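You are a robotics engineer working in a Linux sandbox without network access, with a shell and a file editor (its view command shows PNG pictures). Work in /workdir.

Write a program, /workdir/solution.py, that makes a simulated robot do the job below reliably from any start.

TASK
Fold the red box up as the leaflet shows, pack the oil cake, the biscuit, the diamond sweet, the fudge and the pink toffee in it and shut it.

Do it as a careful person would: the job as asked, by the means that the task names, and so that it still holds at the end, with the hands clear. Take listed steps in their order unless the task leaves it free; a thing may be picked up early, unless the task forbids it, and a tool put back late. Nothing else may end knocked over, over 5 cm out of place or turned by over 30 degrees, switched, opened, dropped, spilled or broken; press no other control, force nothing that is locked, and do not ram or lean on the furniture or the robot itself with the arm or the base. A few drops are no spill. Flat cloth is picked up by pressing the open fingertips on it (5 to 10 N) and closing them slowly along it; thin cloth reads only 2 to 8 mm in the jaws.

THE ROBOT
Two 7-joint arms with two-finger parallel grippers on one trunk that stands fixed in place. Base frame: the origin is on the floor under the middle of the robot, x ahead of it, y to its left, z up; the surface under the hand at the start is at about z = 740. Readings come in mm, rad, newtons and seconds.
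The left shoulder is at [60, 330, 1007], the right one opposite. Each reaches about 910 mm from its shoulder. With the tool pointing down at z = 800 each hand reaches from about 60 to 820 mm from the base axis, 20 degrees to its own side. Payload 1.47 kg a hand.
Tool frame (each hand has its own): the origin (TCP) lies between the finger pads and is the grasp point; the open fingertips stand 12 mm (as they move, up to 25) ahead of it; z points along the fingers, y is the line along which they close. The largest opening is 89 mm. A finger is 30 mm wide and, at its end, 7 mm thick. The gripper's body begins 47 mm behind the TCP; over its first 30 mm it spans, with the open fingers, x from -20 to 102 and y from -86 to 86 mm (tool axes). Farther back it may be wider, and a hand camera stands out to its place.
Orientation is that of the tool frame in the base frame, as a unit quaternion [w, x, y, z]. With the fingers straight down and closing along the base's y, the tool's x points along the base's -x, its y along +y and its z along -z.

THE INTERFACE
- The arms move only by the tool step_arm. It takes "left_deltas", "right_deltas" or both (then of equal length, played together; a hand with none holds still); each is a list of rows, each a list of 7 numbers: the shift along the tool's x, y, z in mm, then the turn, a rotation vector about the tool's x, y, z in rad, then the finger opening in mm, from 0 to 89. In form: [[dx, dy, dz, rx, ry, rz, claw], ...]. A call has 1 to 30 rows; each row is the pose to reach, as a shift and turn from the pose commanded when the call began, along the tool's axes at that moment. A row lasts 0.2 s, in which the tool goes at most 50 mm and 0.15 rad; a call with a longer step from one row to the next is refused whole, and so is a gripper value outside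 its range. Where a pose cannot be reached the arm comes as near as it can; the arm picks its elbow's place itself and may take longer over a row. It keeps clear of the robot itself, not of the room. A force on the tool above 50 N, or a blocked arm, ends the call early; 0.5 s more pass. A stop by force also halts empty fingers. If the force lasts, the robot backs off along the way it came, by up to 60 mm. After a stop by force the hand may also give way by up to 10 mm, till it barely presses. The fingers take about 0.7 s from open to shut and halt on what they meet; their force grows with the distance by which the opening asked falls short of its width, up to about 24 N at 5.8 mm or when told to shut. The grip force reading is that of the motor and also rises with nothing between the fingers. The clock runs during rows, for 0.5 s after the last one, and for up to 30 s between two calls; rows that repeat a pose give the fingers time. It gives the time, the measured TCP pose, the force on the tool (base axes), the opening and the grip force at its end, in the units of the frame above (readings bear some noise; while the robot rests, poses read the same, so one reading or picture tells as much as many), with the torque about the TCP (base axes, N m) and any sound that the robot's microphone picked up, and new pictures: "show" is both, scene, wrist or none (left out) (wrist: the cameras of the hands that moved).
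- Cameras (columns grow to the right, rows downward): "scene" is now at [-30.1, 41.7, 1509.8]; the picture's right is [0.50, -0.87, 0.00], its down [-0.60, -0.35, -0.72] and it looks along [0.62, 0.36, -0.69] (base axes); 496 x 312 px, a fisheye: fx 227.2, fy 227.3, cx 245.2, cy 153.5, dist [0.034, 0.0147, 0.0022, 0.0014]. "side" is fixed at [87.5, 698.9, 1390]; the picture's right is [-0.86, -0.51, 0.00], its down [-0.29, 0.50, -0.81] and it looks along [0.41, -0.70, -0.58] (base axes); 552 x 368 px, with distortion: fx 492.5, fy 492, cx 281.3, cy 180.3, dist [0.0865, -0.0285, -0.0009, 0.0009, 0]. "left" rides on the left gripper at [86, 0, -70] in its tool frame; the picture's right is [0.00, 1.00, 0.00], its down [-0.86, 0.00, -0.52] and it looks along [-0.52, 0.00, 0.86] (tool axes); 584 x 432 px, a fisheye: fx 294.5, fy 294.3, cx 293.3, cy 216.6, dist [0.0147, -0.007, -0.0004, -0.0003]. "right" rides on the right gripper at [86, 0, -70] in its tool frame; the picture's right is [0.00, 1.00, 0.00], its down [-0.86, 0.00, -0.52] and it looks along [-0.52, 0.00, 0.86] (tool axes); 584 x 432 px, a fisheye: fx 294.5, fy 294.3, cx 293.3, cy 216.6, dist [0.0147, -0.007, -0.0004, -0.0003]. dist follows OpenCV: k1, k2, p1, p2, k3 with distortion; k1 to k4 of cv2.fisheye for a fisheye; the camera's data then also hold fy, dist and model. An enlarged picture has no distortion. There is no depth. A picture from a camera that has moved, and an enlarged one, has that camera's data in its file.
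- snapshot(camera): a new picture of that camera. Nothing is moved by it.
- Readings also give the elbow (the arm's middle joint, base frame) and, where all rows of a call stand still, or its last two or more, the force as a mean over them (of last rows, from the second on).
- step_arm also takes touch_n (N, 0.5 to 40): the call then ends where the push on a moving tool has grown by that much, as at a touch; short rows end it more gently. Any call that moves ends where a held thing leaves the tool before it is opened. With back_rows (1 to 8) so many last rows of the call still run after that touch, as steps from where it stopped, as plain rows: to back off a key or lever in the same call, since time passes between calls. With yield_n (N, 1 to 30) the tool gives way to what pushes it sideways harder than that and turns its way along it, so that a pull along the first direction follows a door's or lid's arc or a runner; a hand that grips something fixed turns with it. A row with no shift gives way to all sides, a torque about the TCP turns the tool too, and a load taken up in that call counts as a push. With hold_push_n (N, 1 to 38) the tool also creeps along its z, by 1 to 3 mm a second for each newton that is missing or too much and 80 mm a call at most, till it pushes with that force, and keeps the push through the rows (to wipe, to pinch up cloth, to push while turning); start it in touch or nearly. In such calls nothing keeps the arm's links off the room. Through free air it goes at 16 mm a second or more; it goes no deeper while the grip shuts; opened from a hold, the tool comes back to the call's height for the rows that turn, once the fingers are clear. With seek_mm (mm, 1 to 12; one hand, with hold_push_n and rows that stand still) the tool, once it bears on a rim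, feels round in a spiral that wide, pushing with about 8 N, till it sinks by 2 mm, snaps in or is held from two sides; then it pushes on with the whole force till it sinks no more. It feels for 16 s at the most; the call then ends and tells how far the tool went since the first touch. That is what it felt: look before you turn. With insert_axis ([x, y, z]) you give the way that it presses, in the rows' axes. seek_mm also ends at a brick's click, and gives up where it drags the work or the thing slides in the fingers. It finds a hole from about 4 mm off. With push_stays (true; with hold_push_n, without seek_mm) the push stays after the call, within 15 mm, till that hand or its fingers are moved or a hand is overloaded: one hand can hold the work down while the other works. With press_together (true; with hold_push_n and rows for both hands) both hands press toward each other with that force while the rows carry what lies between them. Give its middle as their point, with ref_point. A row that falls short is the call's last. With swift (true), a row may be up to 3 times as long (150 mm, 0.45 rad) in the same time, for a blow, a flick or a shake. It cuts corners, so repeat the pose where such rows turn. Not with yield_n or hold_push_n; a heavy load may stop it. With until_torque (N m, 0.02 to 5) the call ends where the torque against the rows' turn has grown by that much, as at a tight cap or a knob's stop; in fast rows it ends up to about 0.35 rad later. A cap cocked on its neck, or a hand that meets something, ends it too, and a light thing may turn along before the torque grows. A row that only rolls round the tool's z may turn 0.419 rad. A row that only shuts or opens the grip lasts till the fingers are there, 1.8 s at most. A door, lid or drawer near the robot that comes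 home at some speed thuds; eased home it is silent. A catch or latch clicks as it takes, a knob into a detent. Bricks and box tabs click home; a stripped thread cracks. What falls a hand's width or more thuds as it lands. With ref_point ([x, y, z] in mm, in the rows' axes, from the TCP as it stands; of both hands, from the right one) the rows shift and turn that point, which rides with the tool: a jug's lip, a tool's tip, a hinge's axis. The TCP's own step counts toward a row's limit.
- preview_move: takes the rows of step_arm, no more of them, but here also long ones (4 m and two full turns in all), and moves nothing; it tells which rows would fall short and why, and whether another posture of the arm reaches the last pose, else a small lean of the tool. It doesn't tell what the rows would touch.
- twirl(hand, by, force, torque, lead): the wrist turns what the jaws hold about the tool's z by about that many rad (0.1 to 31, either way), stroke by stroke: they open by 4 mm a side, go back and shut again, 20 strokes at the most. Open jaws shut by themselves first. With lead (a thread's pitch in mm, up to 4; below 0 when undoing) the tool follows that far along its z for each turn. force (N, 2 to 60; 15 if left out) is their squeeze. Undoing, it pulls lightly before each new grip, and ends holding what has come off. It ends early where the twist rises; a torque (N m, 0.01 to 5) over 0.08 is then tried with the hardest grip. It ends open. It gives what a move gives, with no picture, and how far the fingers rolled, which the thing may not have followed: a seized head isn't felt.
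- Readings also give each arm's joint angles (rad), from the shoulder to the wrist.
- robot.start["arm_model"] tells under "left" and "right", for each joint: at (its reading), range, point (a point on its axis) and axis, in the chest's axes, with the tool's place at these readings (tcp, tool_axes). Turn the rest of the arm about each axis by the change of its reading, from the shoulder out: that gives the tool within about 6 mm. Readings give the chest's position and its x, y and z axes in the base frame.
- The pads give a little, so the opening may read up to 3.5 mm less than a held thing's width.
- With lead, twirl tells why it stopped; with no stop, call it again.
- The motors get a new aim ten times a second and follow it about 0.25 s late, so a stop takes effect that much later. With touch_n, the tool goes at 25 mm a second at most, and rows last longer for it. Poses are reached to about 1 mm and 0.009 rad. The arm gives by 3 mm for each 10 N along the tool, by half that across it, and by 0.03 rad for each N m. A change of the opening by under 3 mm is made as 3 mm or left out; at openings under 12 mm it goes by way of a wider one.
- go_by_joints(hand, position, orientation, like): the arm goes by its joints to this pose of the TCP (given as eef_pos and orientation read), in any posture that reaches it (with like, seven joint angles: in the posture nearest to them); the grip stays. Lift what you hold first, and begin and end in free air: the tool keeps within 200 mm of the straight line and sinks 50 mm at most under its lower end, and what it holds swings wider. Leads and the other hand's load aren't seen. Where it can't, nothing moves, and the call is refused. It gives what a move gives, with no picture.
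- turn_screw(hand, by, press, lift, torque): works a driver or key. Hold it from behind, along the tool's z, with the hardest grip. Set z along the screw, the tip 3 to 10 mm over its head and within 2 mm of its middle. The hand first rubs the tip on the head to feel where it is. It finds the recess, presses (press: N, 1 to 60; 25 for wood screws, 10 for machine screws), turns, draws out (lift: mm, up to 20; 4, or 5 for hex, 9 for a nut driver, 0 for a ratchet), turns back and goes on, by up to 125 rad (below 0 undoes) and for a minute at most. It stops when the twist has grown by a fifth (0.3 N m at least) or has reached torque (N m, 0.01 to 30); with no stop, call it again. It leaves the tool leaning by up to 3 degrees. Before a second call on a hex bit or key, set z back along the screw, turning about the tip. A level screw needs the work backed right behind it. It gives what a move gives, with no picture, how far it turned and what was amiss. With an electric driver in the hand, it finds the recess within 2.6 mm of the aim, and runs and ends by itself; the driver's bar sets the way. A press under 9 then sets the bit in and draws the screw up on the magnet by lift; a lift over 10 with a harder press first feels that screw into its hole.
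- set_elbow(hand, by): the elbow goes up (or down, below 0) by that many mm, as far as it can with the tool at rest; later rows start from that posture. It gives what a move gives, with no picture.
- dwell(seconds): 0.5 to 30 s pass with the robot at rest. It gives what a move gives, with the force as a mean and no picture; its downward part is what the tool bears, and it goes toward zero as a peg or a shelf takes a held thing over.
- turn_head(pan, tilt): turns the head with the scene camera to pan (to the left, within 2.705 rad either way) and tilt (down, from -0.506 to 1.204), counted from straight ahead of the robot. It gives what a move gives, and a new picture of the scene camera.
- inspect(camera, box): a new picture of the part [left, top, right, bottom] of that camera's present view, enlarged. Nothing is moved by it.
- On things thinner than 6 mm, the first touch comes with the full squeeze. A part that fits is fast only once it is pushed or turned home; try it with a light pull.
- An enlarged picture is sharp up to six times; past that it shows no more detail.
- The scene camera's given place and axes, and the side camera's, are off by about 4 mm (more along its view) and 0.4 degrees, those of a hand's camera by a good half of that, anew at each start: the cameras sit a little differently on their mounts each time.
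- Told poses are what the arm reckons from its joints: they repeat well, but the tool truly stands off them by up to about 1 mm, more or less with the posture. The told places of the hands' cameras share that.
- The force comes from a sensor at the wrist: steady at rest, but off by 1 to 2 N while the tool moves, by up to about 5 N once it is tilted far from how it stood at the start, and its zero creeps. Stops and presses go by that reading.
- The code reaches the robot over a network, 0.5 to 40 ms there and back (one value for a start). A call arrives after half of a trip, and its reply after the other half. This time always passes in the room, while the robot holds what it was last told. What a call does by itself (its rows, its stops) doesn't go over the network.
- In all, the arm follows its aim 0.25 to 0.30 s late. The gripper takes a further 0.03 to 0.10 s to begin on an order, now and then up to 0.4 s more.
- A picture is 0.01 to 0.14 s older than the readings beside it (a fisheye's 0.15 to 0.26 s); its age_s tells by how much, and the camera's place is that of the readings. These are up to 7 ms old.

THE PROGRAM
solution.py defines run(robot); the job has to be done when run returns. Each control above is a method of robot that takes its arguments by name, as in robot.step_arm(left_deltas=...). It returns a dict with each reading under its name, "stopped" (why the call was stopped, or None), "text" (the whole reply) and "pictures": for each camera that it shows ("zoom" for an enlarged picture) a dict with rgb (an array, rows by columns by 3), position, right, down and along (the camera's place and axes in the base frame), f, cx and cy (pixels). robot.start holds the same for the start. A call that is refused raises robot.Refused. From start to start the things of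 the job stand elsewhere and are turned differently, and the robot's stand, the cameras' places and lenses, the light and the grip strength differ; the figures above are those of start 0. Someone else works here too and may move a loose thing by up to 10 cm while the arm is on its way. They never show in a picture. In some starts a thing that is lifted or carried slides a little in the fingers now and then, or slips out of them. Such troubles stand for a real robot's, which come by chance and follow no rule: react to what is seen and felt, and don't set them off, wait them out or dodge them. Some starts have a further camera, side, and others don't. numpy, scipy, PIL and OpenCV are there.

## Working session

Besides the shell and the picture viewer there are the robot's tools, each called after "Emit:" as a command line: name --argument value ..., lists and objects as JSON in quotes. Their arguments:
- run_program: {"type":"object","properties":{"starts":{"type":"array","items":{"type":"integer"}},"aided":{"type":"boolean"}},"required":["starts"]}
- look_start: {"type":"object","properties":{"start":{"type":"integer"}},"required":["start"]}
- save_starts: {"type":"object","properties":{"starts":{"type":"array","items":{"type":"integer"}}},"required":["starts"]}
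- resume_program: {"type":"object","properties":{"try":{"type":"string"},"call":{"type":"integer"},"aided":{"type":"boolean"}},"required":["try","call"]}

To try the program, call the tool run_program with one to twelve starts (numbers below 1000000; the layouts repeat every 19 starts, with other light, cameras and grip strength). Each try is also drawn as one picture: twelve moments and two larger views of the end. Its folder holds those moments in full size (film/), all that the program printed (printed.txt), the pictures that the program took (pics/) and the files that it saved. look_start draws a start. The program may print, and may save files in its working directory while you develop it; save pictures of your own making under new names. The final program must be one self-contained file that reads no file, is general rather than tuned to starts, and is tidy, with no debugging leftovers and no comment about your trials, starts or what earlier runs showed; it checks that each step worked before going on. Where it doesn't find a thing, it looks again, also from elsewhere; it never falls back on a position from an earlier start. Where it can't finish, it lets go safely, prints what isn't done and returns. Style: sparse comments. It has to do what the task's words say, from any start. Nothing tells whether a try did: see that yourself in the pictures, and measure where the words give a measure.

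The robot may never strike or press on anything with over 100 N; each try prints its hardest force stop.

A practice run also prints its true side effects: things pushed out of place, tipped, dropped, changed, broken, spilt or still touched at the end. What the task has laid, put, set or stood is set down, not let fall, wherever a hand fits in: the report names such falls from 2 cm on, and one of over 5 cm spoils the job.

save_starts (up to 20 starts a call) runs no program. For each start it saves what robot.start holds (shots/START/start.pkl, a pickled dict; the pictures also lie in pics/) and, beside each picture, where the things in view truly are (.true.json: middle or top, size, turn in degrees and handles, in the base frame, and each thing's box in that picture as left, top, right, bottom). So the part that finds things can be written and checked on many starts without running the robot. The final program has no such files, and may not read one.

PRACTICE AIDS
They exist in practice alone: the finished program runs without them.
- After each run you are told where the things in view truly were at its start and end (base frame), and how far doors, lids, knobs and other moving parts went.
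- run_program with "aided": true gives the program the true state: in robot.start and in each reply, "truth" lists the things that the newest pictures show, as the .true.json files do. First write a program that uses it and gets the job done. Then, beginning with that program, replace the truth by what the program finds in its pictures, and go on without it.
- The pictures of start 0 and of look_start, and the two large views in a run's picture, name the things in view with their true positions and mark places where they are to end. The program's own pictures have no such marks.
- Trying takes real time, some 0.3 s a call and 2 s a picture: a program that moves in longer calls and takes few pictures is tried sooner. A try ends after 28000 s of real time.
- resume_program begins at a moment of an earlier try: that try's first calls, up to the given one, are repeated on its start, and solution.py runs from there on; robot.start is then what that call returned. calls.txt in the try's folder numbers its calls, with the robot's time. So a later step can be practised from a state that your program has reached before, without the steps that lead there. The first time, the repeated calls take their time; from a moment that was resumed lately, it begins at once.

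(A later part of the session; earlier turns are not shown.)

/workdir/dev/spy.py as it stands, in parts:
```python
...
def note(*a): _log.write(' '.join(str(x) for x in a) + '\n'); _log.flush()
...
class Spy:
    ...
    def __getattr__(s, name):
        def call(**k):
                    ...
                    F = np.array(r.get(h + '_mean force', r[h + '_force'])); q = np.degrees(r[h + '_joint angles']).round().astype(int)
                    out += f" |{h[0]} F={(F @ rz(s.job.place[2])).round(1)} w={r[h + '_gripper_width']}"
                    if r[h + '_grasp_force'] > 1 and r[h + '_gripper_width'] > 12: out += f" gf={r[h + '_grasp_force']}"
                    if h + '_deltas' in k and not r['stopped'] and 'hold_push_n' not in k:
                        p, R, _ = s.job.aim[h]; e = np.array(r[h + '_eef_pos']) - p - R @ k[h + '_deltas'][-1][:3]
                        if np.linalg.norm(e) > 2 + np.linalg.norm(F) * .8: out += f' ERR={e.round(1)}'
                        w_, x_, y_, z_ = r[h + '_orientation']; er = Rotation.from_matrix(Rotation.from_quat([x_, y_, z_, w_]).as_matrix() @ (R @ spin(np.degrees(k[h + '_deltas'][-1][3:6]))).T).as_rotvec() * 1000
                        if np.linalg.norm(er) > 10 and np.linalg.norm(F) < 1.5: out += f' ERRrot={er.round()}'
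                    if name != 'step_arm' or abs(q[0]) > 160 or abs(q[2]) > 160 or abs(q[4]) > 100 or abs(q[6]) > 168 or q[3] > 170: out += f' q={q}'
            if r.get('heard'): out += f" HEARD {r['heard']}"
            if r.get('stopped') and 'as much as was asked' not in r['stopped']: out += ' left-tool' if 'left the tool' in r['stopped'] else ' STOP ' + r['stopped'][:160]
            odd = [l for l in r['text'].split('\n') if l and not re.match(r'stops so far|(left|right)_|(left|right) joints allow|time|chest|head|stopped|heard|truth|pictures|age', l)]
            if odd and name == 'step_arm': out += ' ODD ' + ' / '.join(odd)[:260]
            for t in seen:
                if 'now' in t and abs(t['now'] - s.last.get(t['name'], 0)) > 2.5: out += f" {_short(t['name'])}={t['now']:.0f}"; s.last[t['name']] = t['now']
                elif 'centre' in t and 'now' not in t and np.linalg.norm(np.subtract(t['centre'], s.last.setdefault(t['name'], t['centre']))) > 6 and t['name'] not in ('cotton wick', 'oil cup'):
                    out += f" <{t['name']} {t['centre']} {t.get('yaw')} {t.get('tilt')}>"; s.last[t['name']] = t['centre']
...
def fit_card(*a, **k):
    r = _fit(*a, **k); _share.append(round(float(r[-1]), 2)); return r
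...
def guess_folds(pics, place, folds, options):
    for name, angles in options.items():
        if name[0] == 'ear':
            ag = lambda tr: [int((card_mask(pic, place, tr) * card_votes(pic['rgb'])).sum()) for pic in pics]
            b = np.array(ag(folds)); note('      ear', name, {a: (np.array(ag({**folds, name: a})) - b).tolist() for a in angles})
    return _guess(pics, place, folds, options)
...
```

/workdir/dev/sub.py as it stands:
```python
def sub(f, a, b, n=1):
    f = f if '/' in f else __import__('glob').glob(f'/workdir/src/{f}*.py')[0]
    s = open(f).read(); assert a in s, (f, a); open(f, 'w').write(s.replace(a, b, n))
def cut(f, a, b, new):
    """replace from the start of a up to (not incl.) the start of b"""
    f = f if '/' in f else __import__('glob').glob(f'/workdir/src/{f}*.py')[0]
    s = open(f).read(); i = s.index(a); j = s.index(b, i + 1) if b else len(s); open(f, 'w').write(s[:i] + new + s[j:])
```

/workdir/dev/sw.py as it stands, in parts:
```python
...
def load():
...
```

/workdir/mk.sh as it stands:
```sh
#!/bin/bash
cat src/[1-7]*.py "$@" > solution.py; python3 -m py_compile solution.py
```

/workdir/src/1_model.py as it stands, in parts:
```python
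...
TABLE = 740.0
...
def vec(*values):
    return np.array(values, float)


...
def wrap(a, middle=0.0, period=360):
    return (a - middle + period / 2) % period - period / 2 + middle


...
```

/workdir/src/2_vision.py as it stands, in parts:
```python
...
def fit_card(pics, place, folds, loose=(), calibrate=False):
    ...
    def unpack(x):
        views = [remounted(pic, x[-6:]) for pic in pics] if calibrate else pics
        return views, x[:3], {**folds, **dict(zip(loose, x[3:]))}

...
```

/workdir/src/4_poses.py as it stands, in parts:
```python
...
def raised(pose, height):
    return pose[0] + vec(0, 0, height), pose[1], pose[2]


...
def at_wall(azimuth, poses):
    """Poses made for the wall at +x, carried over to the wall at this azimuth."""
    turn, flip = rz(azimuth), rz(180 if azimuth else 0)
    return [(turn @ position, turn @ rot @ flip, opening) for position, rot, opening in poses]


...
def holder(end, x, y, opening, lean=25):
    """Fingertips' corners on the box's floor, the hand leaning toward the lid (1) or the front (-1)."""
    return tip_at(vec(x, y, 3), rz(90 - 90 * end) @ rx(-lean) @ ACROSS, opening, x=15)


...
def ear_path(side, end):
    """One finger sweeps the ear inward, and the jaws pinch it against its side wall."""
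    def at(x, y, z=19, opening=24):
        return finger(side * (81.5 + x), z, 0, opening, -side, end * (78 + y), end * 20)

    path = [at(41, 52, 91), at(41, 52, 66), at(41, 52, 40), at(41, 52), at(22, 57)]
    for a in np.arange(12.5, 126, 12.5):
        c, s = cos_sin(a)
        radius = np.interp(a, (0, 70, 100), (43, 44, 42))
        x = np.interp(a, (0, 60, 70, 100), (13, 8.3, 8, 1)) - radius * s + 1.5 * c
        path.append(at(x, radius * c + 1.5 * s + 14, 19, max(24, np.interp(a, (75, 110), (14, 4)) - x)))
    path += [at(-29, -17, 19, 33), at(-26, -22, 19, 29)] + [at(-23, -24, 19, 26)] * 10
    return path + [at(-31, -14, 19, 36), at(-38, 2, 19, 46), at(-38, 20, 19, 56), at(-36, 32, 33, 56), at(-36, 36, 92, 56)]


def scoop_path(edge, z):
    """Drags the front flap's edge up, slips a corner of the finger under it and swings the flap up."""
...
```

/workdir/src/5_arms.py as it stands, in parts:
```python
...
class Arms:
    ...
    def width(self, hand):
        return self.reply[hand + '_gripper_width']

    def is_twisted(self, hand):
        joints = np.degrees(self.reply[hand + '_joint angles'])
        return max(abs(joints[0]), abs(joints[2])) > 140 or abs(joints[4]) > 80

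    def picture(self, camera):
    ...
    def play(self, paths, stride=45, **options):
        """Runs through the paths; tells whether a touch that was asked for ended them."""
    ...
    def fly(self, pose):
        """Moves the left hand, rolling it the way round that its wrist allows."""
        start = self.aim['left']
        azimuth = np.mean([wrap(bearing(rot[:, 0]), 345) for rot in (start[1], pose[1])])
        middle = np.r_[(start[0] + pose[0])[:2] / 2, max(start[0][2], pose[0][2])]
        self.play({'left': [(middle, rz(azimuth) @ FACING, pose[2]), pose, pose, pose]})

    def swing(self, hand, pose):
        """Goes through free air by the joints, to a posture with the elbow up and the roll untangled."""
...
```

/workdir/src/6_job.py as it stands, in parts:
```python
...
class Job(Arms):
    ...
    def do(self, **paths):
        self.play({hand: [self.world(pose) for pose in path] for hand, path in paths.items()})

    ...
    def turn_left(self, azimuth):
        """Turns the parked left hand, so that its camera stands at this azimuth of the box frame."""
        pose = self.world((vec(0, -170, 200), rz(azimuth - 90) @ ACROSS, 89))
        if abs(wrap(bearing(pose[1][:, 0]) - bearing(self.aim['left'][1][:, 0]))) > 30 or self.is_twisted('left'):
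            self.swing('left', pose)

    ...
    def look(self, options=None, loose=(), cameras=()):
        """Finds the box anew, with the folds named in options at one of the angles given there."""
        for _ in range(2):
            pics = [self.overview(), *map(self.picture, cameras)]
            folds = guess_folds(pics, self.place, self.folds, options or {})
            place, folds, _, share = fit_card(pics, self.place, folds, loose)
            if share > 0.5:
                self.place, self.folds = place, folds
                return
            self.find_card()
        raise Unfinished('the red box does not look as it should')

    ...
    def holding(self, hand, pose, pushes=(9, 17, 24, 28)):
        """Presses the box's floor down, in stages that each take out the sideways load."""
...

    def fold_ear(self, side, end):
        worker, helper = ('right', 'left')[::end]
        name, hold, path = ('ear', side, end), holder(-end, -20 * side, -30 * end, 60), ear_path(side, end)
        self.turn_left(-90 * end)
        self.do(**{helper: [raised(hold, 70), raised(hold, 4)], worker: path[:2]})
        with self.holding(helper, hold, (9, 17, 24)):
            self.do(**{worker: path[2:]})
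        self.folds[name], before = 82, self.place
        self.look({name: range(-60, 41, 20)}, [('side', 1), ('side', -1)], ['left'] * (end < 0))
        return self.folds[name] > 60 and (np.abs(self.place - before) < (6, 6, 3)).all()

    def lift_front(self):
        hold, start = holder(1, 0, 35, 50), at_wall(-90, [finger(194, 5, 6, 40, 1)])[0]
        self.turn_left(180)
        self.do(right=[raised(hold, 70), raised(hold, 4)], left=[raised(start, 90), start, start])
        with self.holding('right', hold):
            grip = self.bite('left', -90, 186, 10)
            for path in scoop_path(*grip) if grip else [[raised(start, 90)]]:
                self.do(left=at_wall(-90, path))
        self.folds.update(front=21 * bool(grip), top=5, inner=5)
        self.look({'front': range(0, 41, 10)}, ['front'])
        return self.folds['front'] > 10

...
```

```bash
cd /workdir; cat dev/state.py; cat dev/r2.py | head -40; grep -n "find_sweets" runs/069_start191/log.txt | head; grep -nE "fly<|swing" runs/069_start191/log.txt | tail -32 | cut -c1-150; grep -E "ear \(|fold_ear \(|RFE" runs/069_start{191,195,201}/log.txt | cut -c1-220
```

```text
"""python3 dev/state.py RUN CALL -> source of resumed(robot) with the job's state at that call"""
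import pickle, sys, numpy as np
d = [e for e in pickle.load(open(f'/workdir/runs/{sys.argv[1]}/data.pkl', 'rb')) if e['n'] <= int(sys.argv[2]) + 1][-1]
print(f'''

def resumed(robot):
    self = Job(robot)
    self.place, self.folds = vec(*{np.round(d['place'], 1).tolist()}), {({k: round(float(v)) for k, v in d['folds'].items()})}
    self.mounts = {{k: np.array(v) for k, v in {({k: np.round(v, 3).tolist() for k, v in d['mounts'].items()})}.items()}}
    for hand in SHOULDERS:
        p, R = self.pose(hand); x, y, z, w = Rotation.from_matrix(R).as_quat().tolist()
        self.reply = robot.go_by_joints(hand=hand, position=(p + (0, 0, 20)).tolist(), orientation=[w, x, y, z], like=list(self.reply[hand + '_joint angles']))
        self.aim[hand] = (p + (0, 0, 20), R, 89)
    return self
''')


def run(robot):
    self = Job(robot)
    for hand in SHOULDERS:
        self.aim[hand] = (*self.pose(hand), 89)
    self.place, self.folds = vec(450, -132, 180), {('side', 1): 90, ('ear', 1, 1): 82, ('ear', 1, -1): 82, ('side', -1): 90, ('ear', -1, 1): 82, ('ear', -1, -1): 82, 'front': 90, 'top': 90, 'inner': 90, ('wing', 1): 72, ('wing', -1): 72, 'back': 32}
    self.mounts['left'] = np.array([2.032, 0.21, 2.67, -0.028, -0.14, 0.192])
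    self.aim['left'] = self.world(wall(12, 0))
    self.fold_tuck()
    self.picture('left')
    self.crease_wings()
    self.raise_lid()
    self.release_wall()
    self.look({'back': range(0, 71, 10)}, ['back'])
    self.push = lambda **paths: dev_push(self, **paths)
    self.shut()
    self.robot.dwell(seconds=20)
    self.picture('left')


def dev_push(self, **paths):
    paths = {h: list(p) for h, p in paths.items()}
    if 'left' not in paths:
        return Job.push(self, **paths)
    for i in range(0, 12, 3):
        if not Job.push(self, **{h: p[i:i + 3] for h, p in paths.items()}):
            return False
    return True
266:[225] 508.6 fly<view  |l F=[0.9 0.4 0.6] w=88.8 BW=39
270:[227] 513.8 fly<view  |l F=[0.7 0.1 0.5] w=88.8
272:[229] 516.9 fly<view  |l F=[0.6 0.  0.4] w=88.8
279:[231] 518.8 fly<view  |l F=[0.6 0.2 0.4] w=88.8
285:[233] 520.7 fly<pick  |l F=[0.3 0.5 0. ] w=62.9
293:[240] 534.9 fly<put  |l F=[0.8 0.6 0.2] w=40.8 gf=1.1 <oil cake [494.0, -146.0, 818.0] -157.0 1>
299:[245] 548.0 fly<view  |l F=[0.9 0.3 0.4] w=88.8
302:[247] 551.7 fly<view  |l F=[0.2 0.1 0.2] w=88.8
305:[249] 554.8 fly<view  |l F=[0.7 0.4 0.5] w=88.8
308:[251] 559.4 fly<view  |l F=[0.7 0.3 0.2] w=88.8
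311:[253] 562.8 fly<view  |l F=[1.  0.7 0.4] w=88.8
314:[255] 564.2 fly<view  |l F=[0.5 0.6 0.3] w=88.8
319:[257] 568.0 fly<view  |l F=[0.6 0.1 0.5] w=88.8
325:[259] 570.0 fly<pick  |l F=[0.3 0.5 0.1] w=64.8
333:[266] 585.9 fly<put  |l F=[0.7 0.4 0.2] w=48.1 gf=5.5 <biscuit [472.0, -95.0, 812.0] -89.0 0>
339:[271] 599.7 fly<view  |l F=[0.5 0.3 0.3] w=88.8
342:[273] 601.6 fly<view  |l F=[ 0.   0.4 -0.2] w=88.8
348:[275] 605.5 fly<view  |l F=[0.6 0.2 0.2] w=88.8
354:[277] 607.4 fly<pick  |l F=[ 0.1  0.4 -0.1] w=47.5
361:[283] 621.2 fly<put  |l F=[0.6 0.6 0. ] w=32.1 gf=4.1 <diamond sweet [447.0, -156.0, 812.0] -123.0 0>
367:[288] 634.2 fly<view  |l F=[0.6 0.3 0.2] w=88.3
370:[290] 636.1 fly<view  |l F=[ 0.1  0.7 -0.1] w=88.3
377:[292] 640.0 fly<view  |l F=[0.5 0.1 0.3] w=88.3
382:[294] 643.1 fly<pick  |l F=[ 0.1  0.3 -0.1] w=45.6
389:[300] 658.3 fly<put  |l F=[ 0.5  0.3 -0.1] w=29.7 gf=3.6 <fudge [415.0, -100.0, 814.0] -2.0 0>
395:[305] 671.0 fly<view  |l F=[0.7 0.9 0.3] w=88.8
398:[307] 672.9 fly<view  |l F=[ 0.1  0.4 -0.1] w=88.8
406:[309] 676.9 fly<view  |l F=[ 0.6 -0.1  0.2] w=88.8
410:[311] 678.7 fly<pick  |l F=[-0.1  0.5 -0.3] w=49.7
417:[317] 690.4 fly<put  |l F=[0.7 0.3 0. ] w=33.5 gf=4.2 ERR=[ 7.3 37.8  0.5] ERRrot=[  -4.    6. -137.] q=[175 -76 -91  96 -76  87  84] ODD left han
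418:[318] 691.2 fly<put  |l F=[ 0.3  0.3 -0.1] w=33.5 gf=4.6 ERR=[ 7.3 38.   0.3] ERRrot=[  -0.    4. -139.] q=[175 -76 -91  96 -76  87  84] ODD left 
427:[326] 705.9 fly<view  |l F=[0.6 0.4 0.1] w=88.8 ERR=[ 47.3  50.5 -89. ] ERRrot=[  -8.   -2. -131.] q=[175 -66 -89  93 -66  89  81] ODD left hand o
runs/069_start191/log.txt:[67] 126.7 fold_side<g  |l F=[ 8.8 -6.1 14. ] w=0.0 RS=148 RFE=-33 RBE=-33
runs/069_start191/log.txt:[68] 132.5 fold_side<g  |l F=[ 6.4 -3.6 10.2] w=0.0 RS=151 RFE=-46 RBE=-46
runs/069_start191/log.txt:[69] 138.3 fold_side<g  |l F=[ 0.1 -0.   0.3] w=0.0 RS=90 RFE=-24 RBE=-24
runs/069_start191/log.txt:      ear ('ear', -1, 1) {-60: [-1427], -40: [-1371], -20: [-1153], 0: [-720], 20: [-67], 40: [1]}
runs/069_start191/log.txt:   == fold_ear (-1, 1) -> True [ 459.1 -142.8  183.7]   
runs/069_start191/log.txt:      ear ('ear', 1, 1) {-60: [-1375], -40: [-1310], -20: [-1064], 0: [-620], 20: [-16], 40: [-2]}
runs/069_start191/log.txt:   == fold_ear (1, 1) -> True [ 459.1 -143.9  183.9]   
runs/069_start191/log.txt:      ear ('ear', -1, -1) {-60: [-590, -902], -40: [-372, -1223], -20: [-173, -1450], 0: [-111, -1088], 20: [-129, -283], 40: [-69, -122]}
runs/069_start191/log.txt:   == fold_ear (-1, -1) -> True [ 460.3 -143.1  183.5]   
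runs/069_start191/log.txt:[134] 271.9 fold_ear<g  |l F=[ 2.8 -1.8  2.3] w=33.5 gf=17.5 <red box [466.0, -151.0, 741.0] -172.0 0> RFE=29 RS=92
runs/069_start191/log.txt:[135] 275.4 fold_ear<g  |l F=[0.3 0.4 0.3] w=55.9 RFE=16
runs/069_start191/log.txt:      ear ('ear', 1, -1) {-60: [-621, -860], -40: [-406, -1100], -20: [-211, -1107], 0: [-61, -525], 20: [-20, 281], 40: [-8, 250]}
runs/069_start191/log.txt:   == fold_ear (1, -1) -> False [ 461.1 -148.2  187.4]   
runs/069_start191/log.txt:[146] 293.3 fold_ear<g  |l F=[-0.1  0.   0.6] w=25.9 RFE=147 RS=89
runs/069_start191/log.txt:[147] 297.7 fold_ear<g  |l F=[0.2 0.6 0.2] w=55.6 RFE=80
runs/069_start191/log.txt:      ear ('ear', 1, -1) {-60: [-589, -887], -40: [-375, -1195], -20: [-166, -1401], 0: [-110, -1411], 20: [-114, -600], 40: [-64, -235]}
runs/069_start191/log.txt:   == fold_ear (1, -1) -> True [ 460.7 -148.8  187.6]   
runs/069_start191/log.txt:[177] 355.3 roll_front<g  |l F=[ 0.5 -1.1  8.4] w=13.5 gf=23.3 IW=103 FW=89 WT=71 RFE=90 LFE=90 RS=90
runs/069_start195/log.txt:[52] 94.7 fold_side<g  |l F=[ 9.4 -6.  14.5] w=0.0 RS=150 RFE=-39 RBE=-39
runs/069_start195/log.txt:[53] 100.4 fold_side<g  |l F=[ 6.6 -3.1  9.4] w=0.0 RS=153 RFE=-52 RBE=-52
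runs/069_start195/log.txt:[54] 106.2 fold_side<g  |l F=[-0.1 -0.5 -0.2] w=0.0 RS=91 RBE=-28 RFE=-28
runs/069_start195/log.txt:      ear ('ear', -1, 1) {-60: [-1482], -40: [-1434], -20: [-1212], 0: [-747], 20: [-60], 40: [0]}
runs/069_start195/log.txt:   == fold_ear (-1, 1) -> True [ 445.7 -124.2  181.7]   
runs/069_start195/log.txt:      ear ('ear', 1, 1) {-60: [-1485], -40: [-1401], -20: [-1139], 0: [-690], 20: [-35], 40: [-5]}
runs/069_start195/log.txt:   == fold_ear (1, 1) -> True [ 445.8 -124.4  181.8]   
runs/069_start195/log.txt:      ear ('ear', -1, -1) {-60: [-571, -828], -40: [-352, -1175], -20: [-143, -1396], 0: [-103, -1427], 20: [-132, -687], 40: [-72, -276]}
runs/069_start195/log.txt:   == fold_ear (-1, -1) -> True [ 445.8 -124.5  181.9]   
runs/069_start195/log.txt:[119] 236.2 fold_ear<g  |l F=[ 0.1 -3.2  0.1] w=25.7 <red box [442.0, -141.0, 741.0] -168.0 0> RFE=133
runs/069_start195/log.txt:[120] 239.7 fold_ear<g  |l F=[ 0.3 -0.1 -0.9] w=55.4 ERRrot=[11. -2.  2.] RFE=73 RS=76
runs/069_start195/log.txt:      ear ('ear', 1, -1) {-60: [-245, -352], -40: [-245, -127], -20: [-175, 857], 0: [-123, 1460], 20: [-137, 728], 40: [-89, 290]}
runs/069_start195/log.txt:   == fold_ear (1, -1) -> False [ 438.7 -138.5  192.6]   
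runs/069_start195/log.txt:[131] 256.9 fold_ear<g  |l F=[-0.3 -0.5 -0.2] w=26.1 ERRrot=[16. -1.  2.] RFE=150 RS=86
runs/069_start195/log.txt:[132] 260.5 fold_ear<g  |l F=[ 0.   0.  -0.7] w=55.4 ERRrot=[15. -5.  6.] RFE=83
runs/069_start195/log.txt:      ear ('ear', 1, -1) {-60: [-443, -982], -40: [-244, -1432], -20: [-110, -1789], 0: [-112, -1918], 20: [-163, -1280], 40: [-148, -593]}
runs/069_start195/log.txt:   == fold_ear (1, -1) -> True [ 438.4 -138.9  192.5]   
runs/069_start195/log.txt:[162] 315.9 roll_front<g  |l F=[-2.8  5.4  3.6] w=19.5 gf=21.5 IW=83 FW=89 WT=83 LFE=90 RFE=90 RS=90
runs/069_start201/log.txt:[67] 128.8 fold_side<g  |l F=[ 8.2 -6.4 16.1] w=0.0 RS=150 RFE=-38 RBE=-38
runs/069_start201/log.txt:[68] 134.6 fold_side<g  |l F=[ 5.1 -3.8 11.4] w=0.0 RS=152 RFE=-50 RBE=-50
runs/069_start201/log.txt:[69] 140.4 fold_side<g  |l F=[-0.4 -0.3  0.3] w=0.0 RS=91 RBE=-26 RFE=-26
runs/069_start201/log.txt:      ear ('ear', -1, 1) {-60: [-1464], -40: [-1424], -20: [-1185], 0: [-723], 20: [-51], 40: [-1]}
runs/069_start201/log.txt:   == fold_ear (-1, 1) -> True [451.3 -95.9 180.9]   
runs/069_start201/log.txt:      ear ('ear', 1, 1) {-60: [-1465], -40: [-1421], -20: [-1220], 0: [-743], 20: [-59], 40: [2]}
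runs/069_start201/log.txt:   == fold_ear (1, 1) -> True [451.1 -96.8 180.9]   
runs/069_start201/log.txt:      ear ('ear', -1, -1) {-60: [-598, -910], -40: [-372, -1244], -20: [-152, -1431], 0: [-110, -1092], 20: [-140, -291], 40: [-68, -124]}
runs/069_start201/log.txt:   == fold_ear (-1, -1) -> True [452.4 -97.4 180.7]   
runs/069_start201/log.txt:[135] 273.4 fold_ear<g  |l F=[ 1.  -3.   5.1] w=34.1 gf=6.2 RFE=19 RS=92
runs/069_start201/log.txt:[136] 277.1 fold_ear<g  |l F=[0.6 0.1 1.3] w=55.7 ERRrot=[ 9.  2. -6.] RFE=14
runs/069_start201/log.txt:      ear ('ear', 1, -1) {-60: [-606, -888], -40: [-386, -1172], -20: [-205, -1246], 0: [-112, -887], 20: [3, -92], 40: [17, 171]}
runs/069_start201/log.txt:   == fold_ear (1, -1) -> False [452.5 -97.7 180.9]   
runs/069_start201/log.txt:[147] 293.4 fold_ear<g  |l F=[ 0.5 -0.3  1.3] w=25.9 ERRrot=[  7.  -4. -11.] RFE=151 RS=85
runs/069_start201/log.txt:[148] 297.8 fold_ear<g  |l F=[0.6 0.1 1.3] w=55.9 ERRrot=[ 8.  1. -8.] RFE=83
runs/069_start201/log.txt:      ear ('ear', 1, -1) {-60: [-561, -829], -40: [-353, -1129], -20: [-156, -1318], 0: [-111, -1302], 20: [-117, -513], 40: [-56, -203]}
runs/069_start201/log.txt:   == fold_ear (1, -1) -> True [452.7 -97.5 180.8]   
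runs/069_start201/log.txt:[178] 354.2 roll_front<g  |l F=[-2.6  3.2  3. ] w=18.7 gf=17.5 IW=86 FW=89 WT=81 RFE=90 LFE=90 RS=90
```

```bash
cd /workdir; ls runs/069_start192; tail -5 runs/069_start192/calls.txt | cut -c1-300; grep -hE "(fly|touch)<(view|pick|put).*q=" runs/06[89]*/log.txt runs/05[6-9]*/log.txt | cut -c1-20,100-260 | head -20; grep -lE "(fly|touch)<(view|pick|put).*q=" runs/06[89]*/log.txt runs/05[6-9]*/log.txt; python3 - <<'E'
import pickle,glob
f=glob.glob('/workdir/shots/*/start.pkl')[0]
d=pickle.load(open(f,'rb'))
import pprint; pprint.pprint(d['arm_model']['left'],width=200)
E
```

```text
calls.txt
data.pkl
film
film.png
log.txt
pics
printed.txt
solution.py
298 628.3 s step_arm
299 629.1 s step_arm
300 630.0 s step_arm
301 631.0 s step_arm
302 631.7 s step_arm
[317] 690.4 fly<put .] q=[175 -76 -91  96 -76  87  84] ODD left hand out of reach, approached as far as the arm can: row 11 (row 11: joint 1 at its end (1 is at the shoulder); short
[318] 691.2 fly<put 139.] q=[175 -76 -91  96 -76  87  84] ODD left hand out of reach, approached as far as the arm can: row 1 (row 1: joint 1 at its end (1 is at the shoulder); shor
[326] 705.9 fly<viewq=[175 -66 -89  93 -66  89  81] ODD left hand out of reach, approached as far as the arm can: row 1 (row 1: joint 1 at its end (1 is at the shoulder); short by 3
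[281] 604.0 fly<put 395.] q=[175 -73 -93  98 -74  84  70] ODD left hand out of reach, approached as far as the arm can: row 12 (row 12: joint 1 at its end (1 is at the shoulder); sh
[288] 617.6 fly<view381.] q=[176 -63 -93  94 -64  85  67] ODD left hand out of reach, approached as far as the arm can: row 1 (row 1: joint 1 at its end (1 is at the shoulder); shor
runs/069_start191/log.txt
runs/069_start192/log.txt
{'at': [0.67771, -0.26512, -0.25237, 2.19824, -0.06894, 1.20114, -2.67925],
 'axis': [[0.0, 0.0, -1.0], [0.627, 0.779, 0.0], [0.2041, -0.1642, -0.9651], [0.4194, 0.9054, -0.0654], [-0.8359, 0.4133, 0.3612], [0.4428, 0.8966, -0.0012], [0.0005, 0.0011, 1.0]],
 'point': [[60.0, 330.0, 0.0], [60.0, 330.0, 0.0], [0.2, 378.1, 282.8], [46.7, 357.6, 296.1], [360.4, 208.5, 244.5], [360.4, 208.5, 244.5], [428.5, 174.8, 147.5]],
 'range': [[-3.05433, 3.05433], [-2.02458, 2.05949], [-3.05433, 3.05433], [-0.05236, 3.15905], [-3.05433, 3.05433], [-1.65806, 3.10669], [-3.05433, 3.05433]],
 'slides': [False, False, False, False, False, False, False],
 'tcp': [428.4, 174.6, -2.3],
 'tool_axes': [[-1.0, -0.0037, 0.0005], [-0.0037, 1.0, -0.0011], [-0.0005, -0.0011, -1.0]]}
```

```bash
cd /workdir; cat > /tmp/p.py <<'E'
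import sys; sys.path.insert(0,'dev')
from sub import *
sub('5', """        joints = np.degrees(self.reply[hand + '_joint angles'])
        return max(abs(joints[0]), abs(joints[2])) > 140 or abs(joints[4]) > 80
""", """        joints = np.degrees(self.reply[hand + '_joint angles'])
        return abs(joints[0]) > 140 or abs(joints[2]) > (45 if joints[1] < 0 else 140) or abs(joints[4]) > 80
""")
sub('5', """        start = self.aim['left']
        azimuth =""", """        if self.is_twisted('left'):
            clear = (vec(520, 120, TABLE + 260), *self.aim['left'][1:])
            with suppress(Stopped):
                self.play({'left': [clear]})
            self.swing('left', clear)
        start = self.aim['left']
        azimuth =""")
sub('6', """            folds = guess_folds(pics, self.place, self.folds, options or {})
            place, folds, _, share = fit_card(pics, self.place, folds, loose)
""", """            place, folds = self.place, self.folds
            for _ in range(2):
                place, folds, _, share = fit_card(pics, place, guess_folds(pics, place, folds, options or {}), loose)
""")
sub('2', "{**folds, **dict(zip(loose, x[3:]))}", "{**folds, **dict(zip(loose, wrap(x[3:])))}")
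sub('4', """    path = [at(41, 52, 91), at(41, 52, 66), at(41, 52, 40), at(41, 52), at(22, 57)]
""", """    approach, sweep = [at(53, 47, z, 13) for z in (91, 66)], [at(53, 47, 40, 13), at(53, 47, 19, 13), at(41, 50), at(22, 57)]
""")
sub('4', "        path.append(at(x, radius * c + 1.5 * s + 14,", "        sweep.append(at(x, radius * c + 1.5 * s + 14,")
sub('4', """    path += [at(-29, -17, 19, 33), at(-26, -22, 19, 29)] + [at(-23, -24, 19, 26)] * 10
    return path + [at(-31, -14, 19, 36), at(-38, 2, 19, 46), at(-38, 20, 19, 56), at(-36, 32, 33, 56), at(-36, 36, 92, 56)]
""", """    sweep += [at(-29, -17, 19, 33), at(-26, -22, 19, 29)] + [at(-23, -24, 19, 26)] * 7
    release = [at(-31, -14, 19, 36), at(-38, 2, 19, 46), at(-38, 20, 19, 56), at(-36, 32, 33, 56), at(-36, 36, 92, 56)]
    return approach, sweep, release
""")
cut('6', "    def fold_ear(self", "    def lift_front(self", """    def fold_ear(self, side, end):
        worker, helper = ('right', 'left')[::end]
        name, hold = ('ear', side, end), holder(-end, -20 * side, -30 * end, 60)
        approach, sweep, release = ear_path(side, end)
        self.turn_left(-90 * end)
        self.do(**{helper: [raised(hold, 70), raised(hold, 4)], worker: approach})
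        with self.holding(helper, hold, (9, 17, 24)):
            self.do(**{worker: sweep})
            pinched = self.width(worker) < 30
            self.do(**{worker: release})
        self.folds[name], before = 82, self.place
        self.look({name: range(-60, 41, 10)}, [('side', 1), ('side', -1)], ['left'] * (end < 0))
        return pinched and self.folds[name] > 60 and (np.abs(self.place - before) < (6, 6, 3)).all()

""")
sub('6', """            for path in scoop_path(*grip) if grip else [[raised(start, 90)]]:
                self.do(left=at_wall(-90, path))
""", """            for path in scoop_path(*grip) if grip else ():
                self.do(left=at_wall(-90, path))
            if not grip:
                self.do(left=[raised(start, 90)])
""")
E
python3 /tmp/p.py
python3 - <<'E'
s=open('/workdir/dev/spy.py').read()
s=s.replace("if name != 'step_arm' or abs(q[0]) > 160","if name != 'step_arm' or where[0] == 'fly' or q[1] < 0 and abs(q[2]) > 45 or abs(q[0]) > 160")
s=s.replace("note('      ear', name, {a: (np.array(ag({**folds, name: a})) - b).tolist() for a in angles})","note('      ear', name, [int((np.array(ag({**folds, name: a})) - b).sum()) for a in angles])")
open('/workdir/dev/spy.py','w').write(s)
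E
./mk.sh dev/spy.py; timeout 300 python3 dev/mock.py 0 | tail -3; grep -c . log.txt; grep -E "Trace|Error" log.txt; grep -E "==" log.txt | cut -c1-100 | sed -n 1,40p; grep -n "ear_path" -A 16 src/4_poses.py | head -20
```

```text
real 5
0 389 {}
62:def ear_path(side, end):
63-    """One finger sweeps the ear inward, and the jaws pinch it against its side wall."""
64-    def at(x, y, z=19, opening=24):
65-        return finger(side * (81.5 + x), z, 0, opening, -side, end * (78 + y), end * 20)
66-
67-    approach, sweep = [at(53, 47, z, 13) for z in (91, 66)], [at(53, 47, 40, 13), at(53, 47, 19, 13), at(41, 50), at(22, 57)]
68-    for a in np.arange(12.5, 126, 12.5):
69-        c, s = cos_sin(a)
70-        radius = np.interp(a, (0, 70, 100), (43, 44, 42))
71-        x = np.interp(a, (0, 60, 70, 100), (13, 8.3, 8, 1)) - radius * s + 1.5 * c
72-        sweep.append(at(x, radius * c + 1.5 * s + 14, 19, max(24, np.interp(a, (75, 110), (14, 4)) - x)))
73-    sweep += [at(-29, -17, 19, 33), at(-26, -22, 19, 29)] + [at(-23, -24, 19, 26)] * 7
74-    release = [at(-31, -14, 19, 36), at(-38, 2, 19, 46), at(-38, 20, 19, 56), at(-36, 32, 33, 56), at(-36, 36, 92, 56)]
75-    return approach, sweep, release
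76-
77-
78-def scoop_path(edge, z):grep: log.txt: No such file or directory
grep: log.txt: No such file or directory
grep: log.txt: No such file or directory
```

```bash
cd /workdir; sed -i 's/\[at(-23, -24, 19, 26)\] \* 7/[at(-23, -24, 19, 26)] * 10/' src/4_poses.py; ./mk.sh dev/spy.py; timeout 300 python3 dev/mock.py 0 | tail -4 | cut -c1-200
```

```text
TypeError: fs() takes 4 positional arguments but 5 were given

real 5
0 391 {}
```

Emit:
run_program --starts '[190,191,192,206,207,200,202,203,205,208,218,214]' --aided true

```text
start 190: the program ran to its end; ended at 697 s after 311 calls; force stops 0; side effects: none; picture: runs/070_start190/film.png
truly, at the start (base frame, mm): red box middle [463.0, -102.0, 741.0], turned 172.0 degrees; oil cake middle [423.0, 190.0, 762.0], turned -88.0 degrees; red box inside top [462.0, -103.0, 743.0], turned 172.0 degrees; biscuit middle [462.0, 263.0, 756.0], turned -88.0 degrees; diamond sweet middle [505.0, 193.0, 756.0], turned -80.0 degrees; fudge middle [544.0, 266.0, 758.0], turned -4.0 degrees; pink toffee middle [587.0, 195.0, 757.0], turned -95.0 degrees; red box right side middle [357.0, -87.0, 741.0], turned to -0.0 degrees (shut 90.0, open 0.0); red box back wall middle [448.0, -208.0, 741.0], turned to -0.0 degrees (shut 90.0, open 0.0); red box front wall middle [477.0, 4.0, 741.0], turned to -0.0 degrees (shut 90.0, open 0.0); red box left side middle [568.0, -116.0, 741.0], turned to -0.0 degrees (shut 90.0, open 0.0); red box right back ear middle [343.0, -193.0, 741.0], turned to 0.0 degrees (shut 90.0, open 0.0); red box wall top middle [481.0, 32.0, 741.0], turned to 0.0 degrees (shut 90.0, open 0.0); red box right front ear middle [372.0, 19.0, 741.0], turned to -0.0 degrees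 (shut 90.0, open 0.0); red box left back ear middle [554.0, -221.0, 741.0], turned to 0.0 degrees (shut 90.0, open 0.0); red box left front ear middle [583.0, -10.0, 741.0], turned to -0.0 degrees (shut 90.0, open 0.0)
truly, at the end (base frame, mm): red box middle [442.0, -137.0, 741.0], turned -180.0 degrees; oil cake middle [484.0, -154.0, 757.0], turned 12.0 degrees; red box inside top [442.0, -138.0, 743.0], turned -180.0 degrees; biscuit middle [462.0, -102.0, 751.0], turned 80.0 degrees; diamond sweet middle [435.0, -163.0, 751.0], turned 57.0 degrees; fudge middle [402.0, -108.0, 753.0], turned -1.0 degrees; pink toffee middle [395.0, -166.0, 752.0], turned 1.0 degrees; red box lid middle [442.0, -143.0, 792.0], turned to 91.8 degrees (shut 90.0, open 0.0); red box right lid wing middle [366.0, -141.0, 772.0], turned to 93.4 degrees (shut 90.0, open 0.0); red box right side middle [360.0, -137.0, 767.0], turned to 89.2 degrees (shut 90.0, open 0.0); red box right back ear middle [389.0, -215.0, 767.0], turned to 89.5 degrees (shut 90.0, open 0.0); red box back wall middle [442.0, -219.0, 767.0], turned to 88.1 degrees (shut 90.0, open 0.0); red box wall top middle [441.0, -58.0, 792.0], turned to 89.2 degrees (shut 90.0, open 0.0); red box right front ear middle [389.0, -59.0, 767.0], turned to 89.6 degrees (shut 90.0, open 0.0); red box lid flap middle [441.0, -66.0, 771.0], turned to 87.9 degrees (shut 90.0, open 0.0); red box inner wall middle [441.0, -62.0, 767.0], turned to 89.9 degrees (shut 90.0, open 0.0)
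truly, parts that move: red box right side turns from 90 (shut) to 0 (open) degrees: -0 at the start, -0 to 152.9 on the way, 89.2 at the end; red box back wall turns from 90 (shut) to 0 (open) degrees: -0 at the start, -0 to 90.5 on the way, 88.1 at the end; red box front wall turns from 90 (shut) to 0 (open) degrees: -0 at the start, -0 to 90.6 on the way, 89.4 at the end; red box left side turns from 90 (shut) to 0 (open) degrees: -0 at the start, -0 to 146.7 on the way, 89.2 at the end; red box right back ear turns from 90 (shut) to 0 (open) degrees: 0 at the start, -52.4 to 150.3 on the way, 89.5 at the end; red box wall top turns from 90 (shut) to 0 (open) degrees: 0 at the start, 0 to 93 on the way, 89.2 at the end; red box right front ear turns from 90 (shut) to 0 (open) degrees: -0 at the start, -52.4 to 150.7 on the way, 89.6 at the end; red box left back ear turns from 90 (shut) to 0 (open) degrees: 0 at the start, -27.9 to 149.9 on the way, 89.5 at the end

start 191: the program ran to its end; ended at 674 s after 314 calls; force stops 0; side effects: none; picture: runs/070_start191/film.png
truly, at the start (base frame, mm): red box middle [466.0, -104.0, 741.0], turned -91.0 degrees; oil cake middle [642.0, 264.0, 762.0], turned 102.0 degrees; red box inside top [468.0, -104.0, 743.0], turned -91.0 degrees; biscuit middle [617.0, 185.0, 756.0], turned 102.0 degrees; diamond sweet middle [562.0, 247.0, 756.0], turned 110.0 degrees; fudge middle [536.0, 168.0, 758.0], turned -174.0 degrees; pink toffee middle [481.0, 231.0, 757.0], turned 95.0 degrees; cotton wick middle [495.0, 352.0, 757.0], turned 90.0 degrees; cotton wick middle [445.0, 352.0, 757.0], turned 90.0 degrees; cotton wick middle [545.0, 352.0, 757.0], turned 90.0 degrees; cotton wick middle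 [395.0, 352.0, 757.0], turned 90.0 degrees; cotton wick middle [595.0, 352.0, 757.0], turned 90.0 degrees; oil cup middle [442.0, 424.0, 751.0], turned 90.0 degrees; oil cup middle [546.0, 424.0, 751.0], turned 90.0 degrees; red box left side middle [468.0, 3.0, 741.0], turned to -0.0 degrees (shut 90.0, open 0.0); red box front wall middle [359.0, -102.0, 741.0], turned to -0.0 degrees (shut 90.0, open 0.0)
truly, at the end (base frame, mm): red box middle [440.0, -201.0, 741.0], turned -172.0 degrees; oil cake middle [485.0, -208.0, 757.0], turned -150.0 degrees; red box inside top [441.0, -203.0, 743.0], turned -172.0 degrees; biscuit middle [456.0, -159.0, 751.0], turned -81.0 degrees; diamond sweet middle [440.0, -222.0, 751.0], turned -115.0 degrees; fudge middle [536.0, 171.0, 758.0], turned -171.0 degrees; pink toffee middle [482.0, 231.0, 757.0], turned 95.0 degrees; red box right lid wing middle [390.0, -383.0, 835.0], turned to 91.4 degrees (shut 90.0, open 0.0)
truly, parts that move: red box left side turns from 90 (shut) to 0 (open) degrees: -0 at the start, -0 to 148.2 on the way, 89.1 at the end; red box front wall turns from 90 (shut) to 0 (open) degrees: -0 at the start, -0 to 90.6 on the way, 89.4 at the end; red box back wall turns from 90 (shut) to 0 (open) degrees: -0 at the start, -0.1 to 38.2 on the way, 36 at the end; red box wall top turns from 90 (shut) to 0 (open) degrees: -0 at the start, -0 to 88.8 on the way, 85.8 at the end; red box left front ear turns from 90 (shut) to 0 (open) degrees: -0 at the start, -33.9 to 147.5 on the way, 89.6 at the end; red box right side turns from 90 (shut) to 0 (open) degrees: -0 at the start, -0 to 150.3 on the way, 89.8 at the end; red box left back ear turns from 90 (shut) to 0 (open) degrees: 0 at the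 start, -33.8 to 150.7 on the way, 84.8 at the end; red box inner wall turns from 90 (shut) to 0 (open) degrees: 0 at the start, 0 to 108.8 on the way, 93.4 at the end
Gave up: a move was stopped (out of reach). Not done: pack the fudge, pack the pink toffee, shut the box

start 192: the program ran to its end; ended at 713 s after 322 calls; force stops 0; side effects: none; picture: runs/070_start192/film.png
truly, at the start (base frame, mm): red box middle [536.0, -229.0, 741.0], turned -166.0 degrees; oil cake middle [587.0, 89.0, 762.0], turned 80.0 degrees; red box inside top [536.0, -231.0, 743.0], turned -166.0 degrees; biscuit middle [535.0, 25.0, 756.0], turned 80.0 degrees; diamond sweet middle [507.0, 103.0, 756.0], turned 88.0 degrees; fudge middle [454.0, 39.0, 758.0], turned 164.0 degrees; pink toffee middle [426.0, 117.0, 757.0], turned 73.0 degrees; cotton wick middle [445.0, 252.0, 757.0], turned 90.0 degrees; cotton wick middle [495.0, 252.0, 757.0], turned 90.0 degrees; cotton wick middle [395.0, 252.0, 757.0], turned 90.0 degrees; cotton wick middle [545.0, 252.0, 757.0], turned 90.0 degrees; cotton wick middle [345.0, 252.0, 757.0], turned 90.0 degrees; oil cup middle [496.0, 324.0, 751.0], turned 90.0 degrees; oil cup middle [392.0, 324.0, 751.0], turned 90.0 degrees; red box right front ear middle [407.0, -150.0, 741.0], turned to -0.0 degrees (shut 90.0, open 0.0); leaf-lined board middle [500.0, 68.0, 744.0], turned 80.0 degrees
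truly, at the end (base frame, mm): red box middle [451.0, -154.0, 741.0], turned -179.0 degrees; oil cake middle [493.0, -172.0, 757.0], turned -177.0 degrees; red box inside top [451.0, -156.0, 743.0], turned -179.0 degrees; biscuit middle [472.0, -119.0, 751.0], turned -111.0 degrees; diamond sweet middle [445.0, -181.0, 751.0], turned -121.0 degrees; fudge middle [411.0, -126.0, 753.0], turned 179.0 degrees; pink toffee middle [404.0, -184.0, 752.0], turned -178.0 degrees; red box lid middle [451.0, -161.0, 790.0], turned to 93.8 degrees (shut 90.0, open 0.0); red box right lid wing middle [375.0, -160.0, 770.0], turned to 92.5 degrees (shut 90.0, open 0.0); red box right side middle [369.0, -155.0, 767.0], turned to 89.5 degrees (shut 90.0, open 0.0); red box right back ear middle [398.0, -233.0, 767.0], turned to 89.4 degrees (shut 90.0, open 0.0); red box back wall middle [452.0, -237.0, 767.0], turned to 87.6 degrees (shut 90.0, open 0.0); red box wall top middle [450.0, -76.0, 792.0], turned to 86.1 degrees (shut 90.0, open 0.0); red box right front ear middle [397.0, -76.0, 767.0], turned to 89.6 degrees (shut 90.0, open 0.0); red box lid flap middle [450.0, -84.0, 767.0], turned to 85.9 degrees (shut 90.0, open 0.0); red box inner wall middle [450.0, -80.0, 767.0], turned to 93.1 degrees (shut 90.0, open 0.0)
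truly, parts that move: red box right front ear turns from 90 (shut) to 0 (open) degrees: -0 at the start, -27.9 to 148.2 on the way, 89.6 at the end; red box right side turns from 90 (shut) to 0 (open) degrees: -0 at the start, -0 to 146.8 on the way, 89.5 at the end; red box front wall turns from 90 (shut) to 0 (open) degrees: -0 at the start, -0 to 90.6 on the way, 89.4 at the end; red box wall top turns from 90 (shut) to 0 (open) degrees: -0 at the start, -0 to 88.5 on the way, 86.1 at the end; red box inner wall turns from 90 (shut) to 0 (open) degrees: 0 at the start, 0 to 108.5 on the way, 93.1 at the end; red box right lid wing turns from 90 (shut) to 0 (open) degrees: 0 at the start, -0.4 to 155.8 on the way, 92.5 at the end; red box right back ear turns from 90 (shut) to 0 (open) degrees: 0 at the start, -27.9 to 153.8 on the way, 89.4 at the end; red box back wall turns from 90 (shut) to 0 (open) degrees: -0 at the start, -0 to 90.5 on the way, 87.6 at the end

start 206: the program ran to its end; ended at 709 s after 312 calls; force stops 0; side effects: none; picture: runs/070_start206/film.png
truly, at the start (base frame, mm): red box middle [577.0, -217.0, 741.0], turned -165.0 degrees; oil cake middle [680.0, 157.0, 762.0], turned 80.0 degrees; red box inside top [578.0, -219.0, 743.0], turned -165.0 degrees; biscuit middle [627.0, 94.0, 756.0], turned 80.0 degrees; diamond sweet middle [599.0, 172.0, 756.0], turned 88.0 degrees; fudge middle [546.0, 108.0, 758.0], turned 164.0 degrees; pink toffee middle [518.0, 186.0, 757.0], turned 73.0 degrees; cotton wick middle [595.0, 252.0, 757.0], turned 90.0 degrees; cotton wick middle [545.0, 252.0, 757.0], turned 90.0 degrees; leaf-lined board middle [593.0, 136.0, 744.0], turned 80.0 degrees; oil cup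 middle [546.0, 324.0, 751.0], turned 90.0 degrees; cotton wick middle [495.0, 252.0, 757.0], turned 90.0 degrees; red box back wall middle [606.0, -320.0, 741.0], turned to -0.0 degrees (shut 90.0, open 0.0); red box right back ear middle [503.0, -348.0, 741.0], turned to 0.0 degrees (shut 90.0, open 0.0); cotton wick middle [445.0, 252.0, 757.0], turned 90.0 degrees; red box right side middle [474.0, -246.0, 741.0], turned to -0.0 degrees (shut 90.0, open 0.0)
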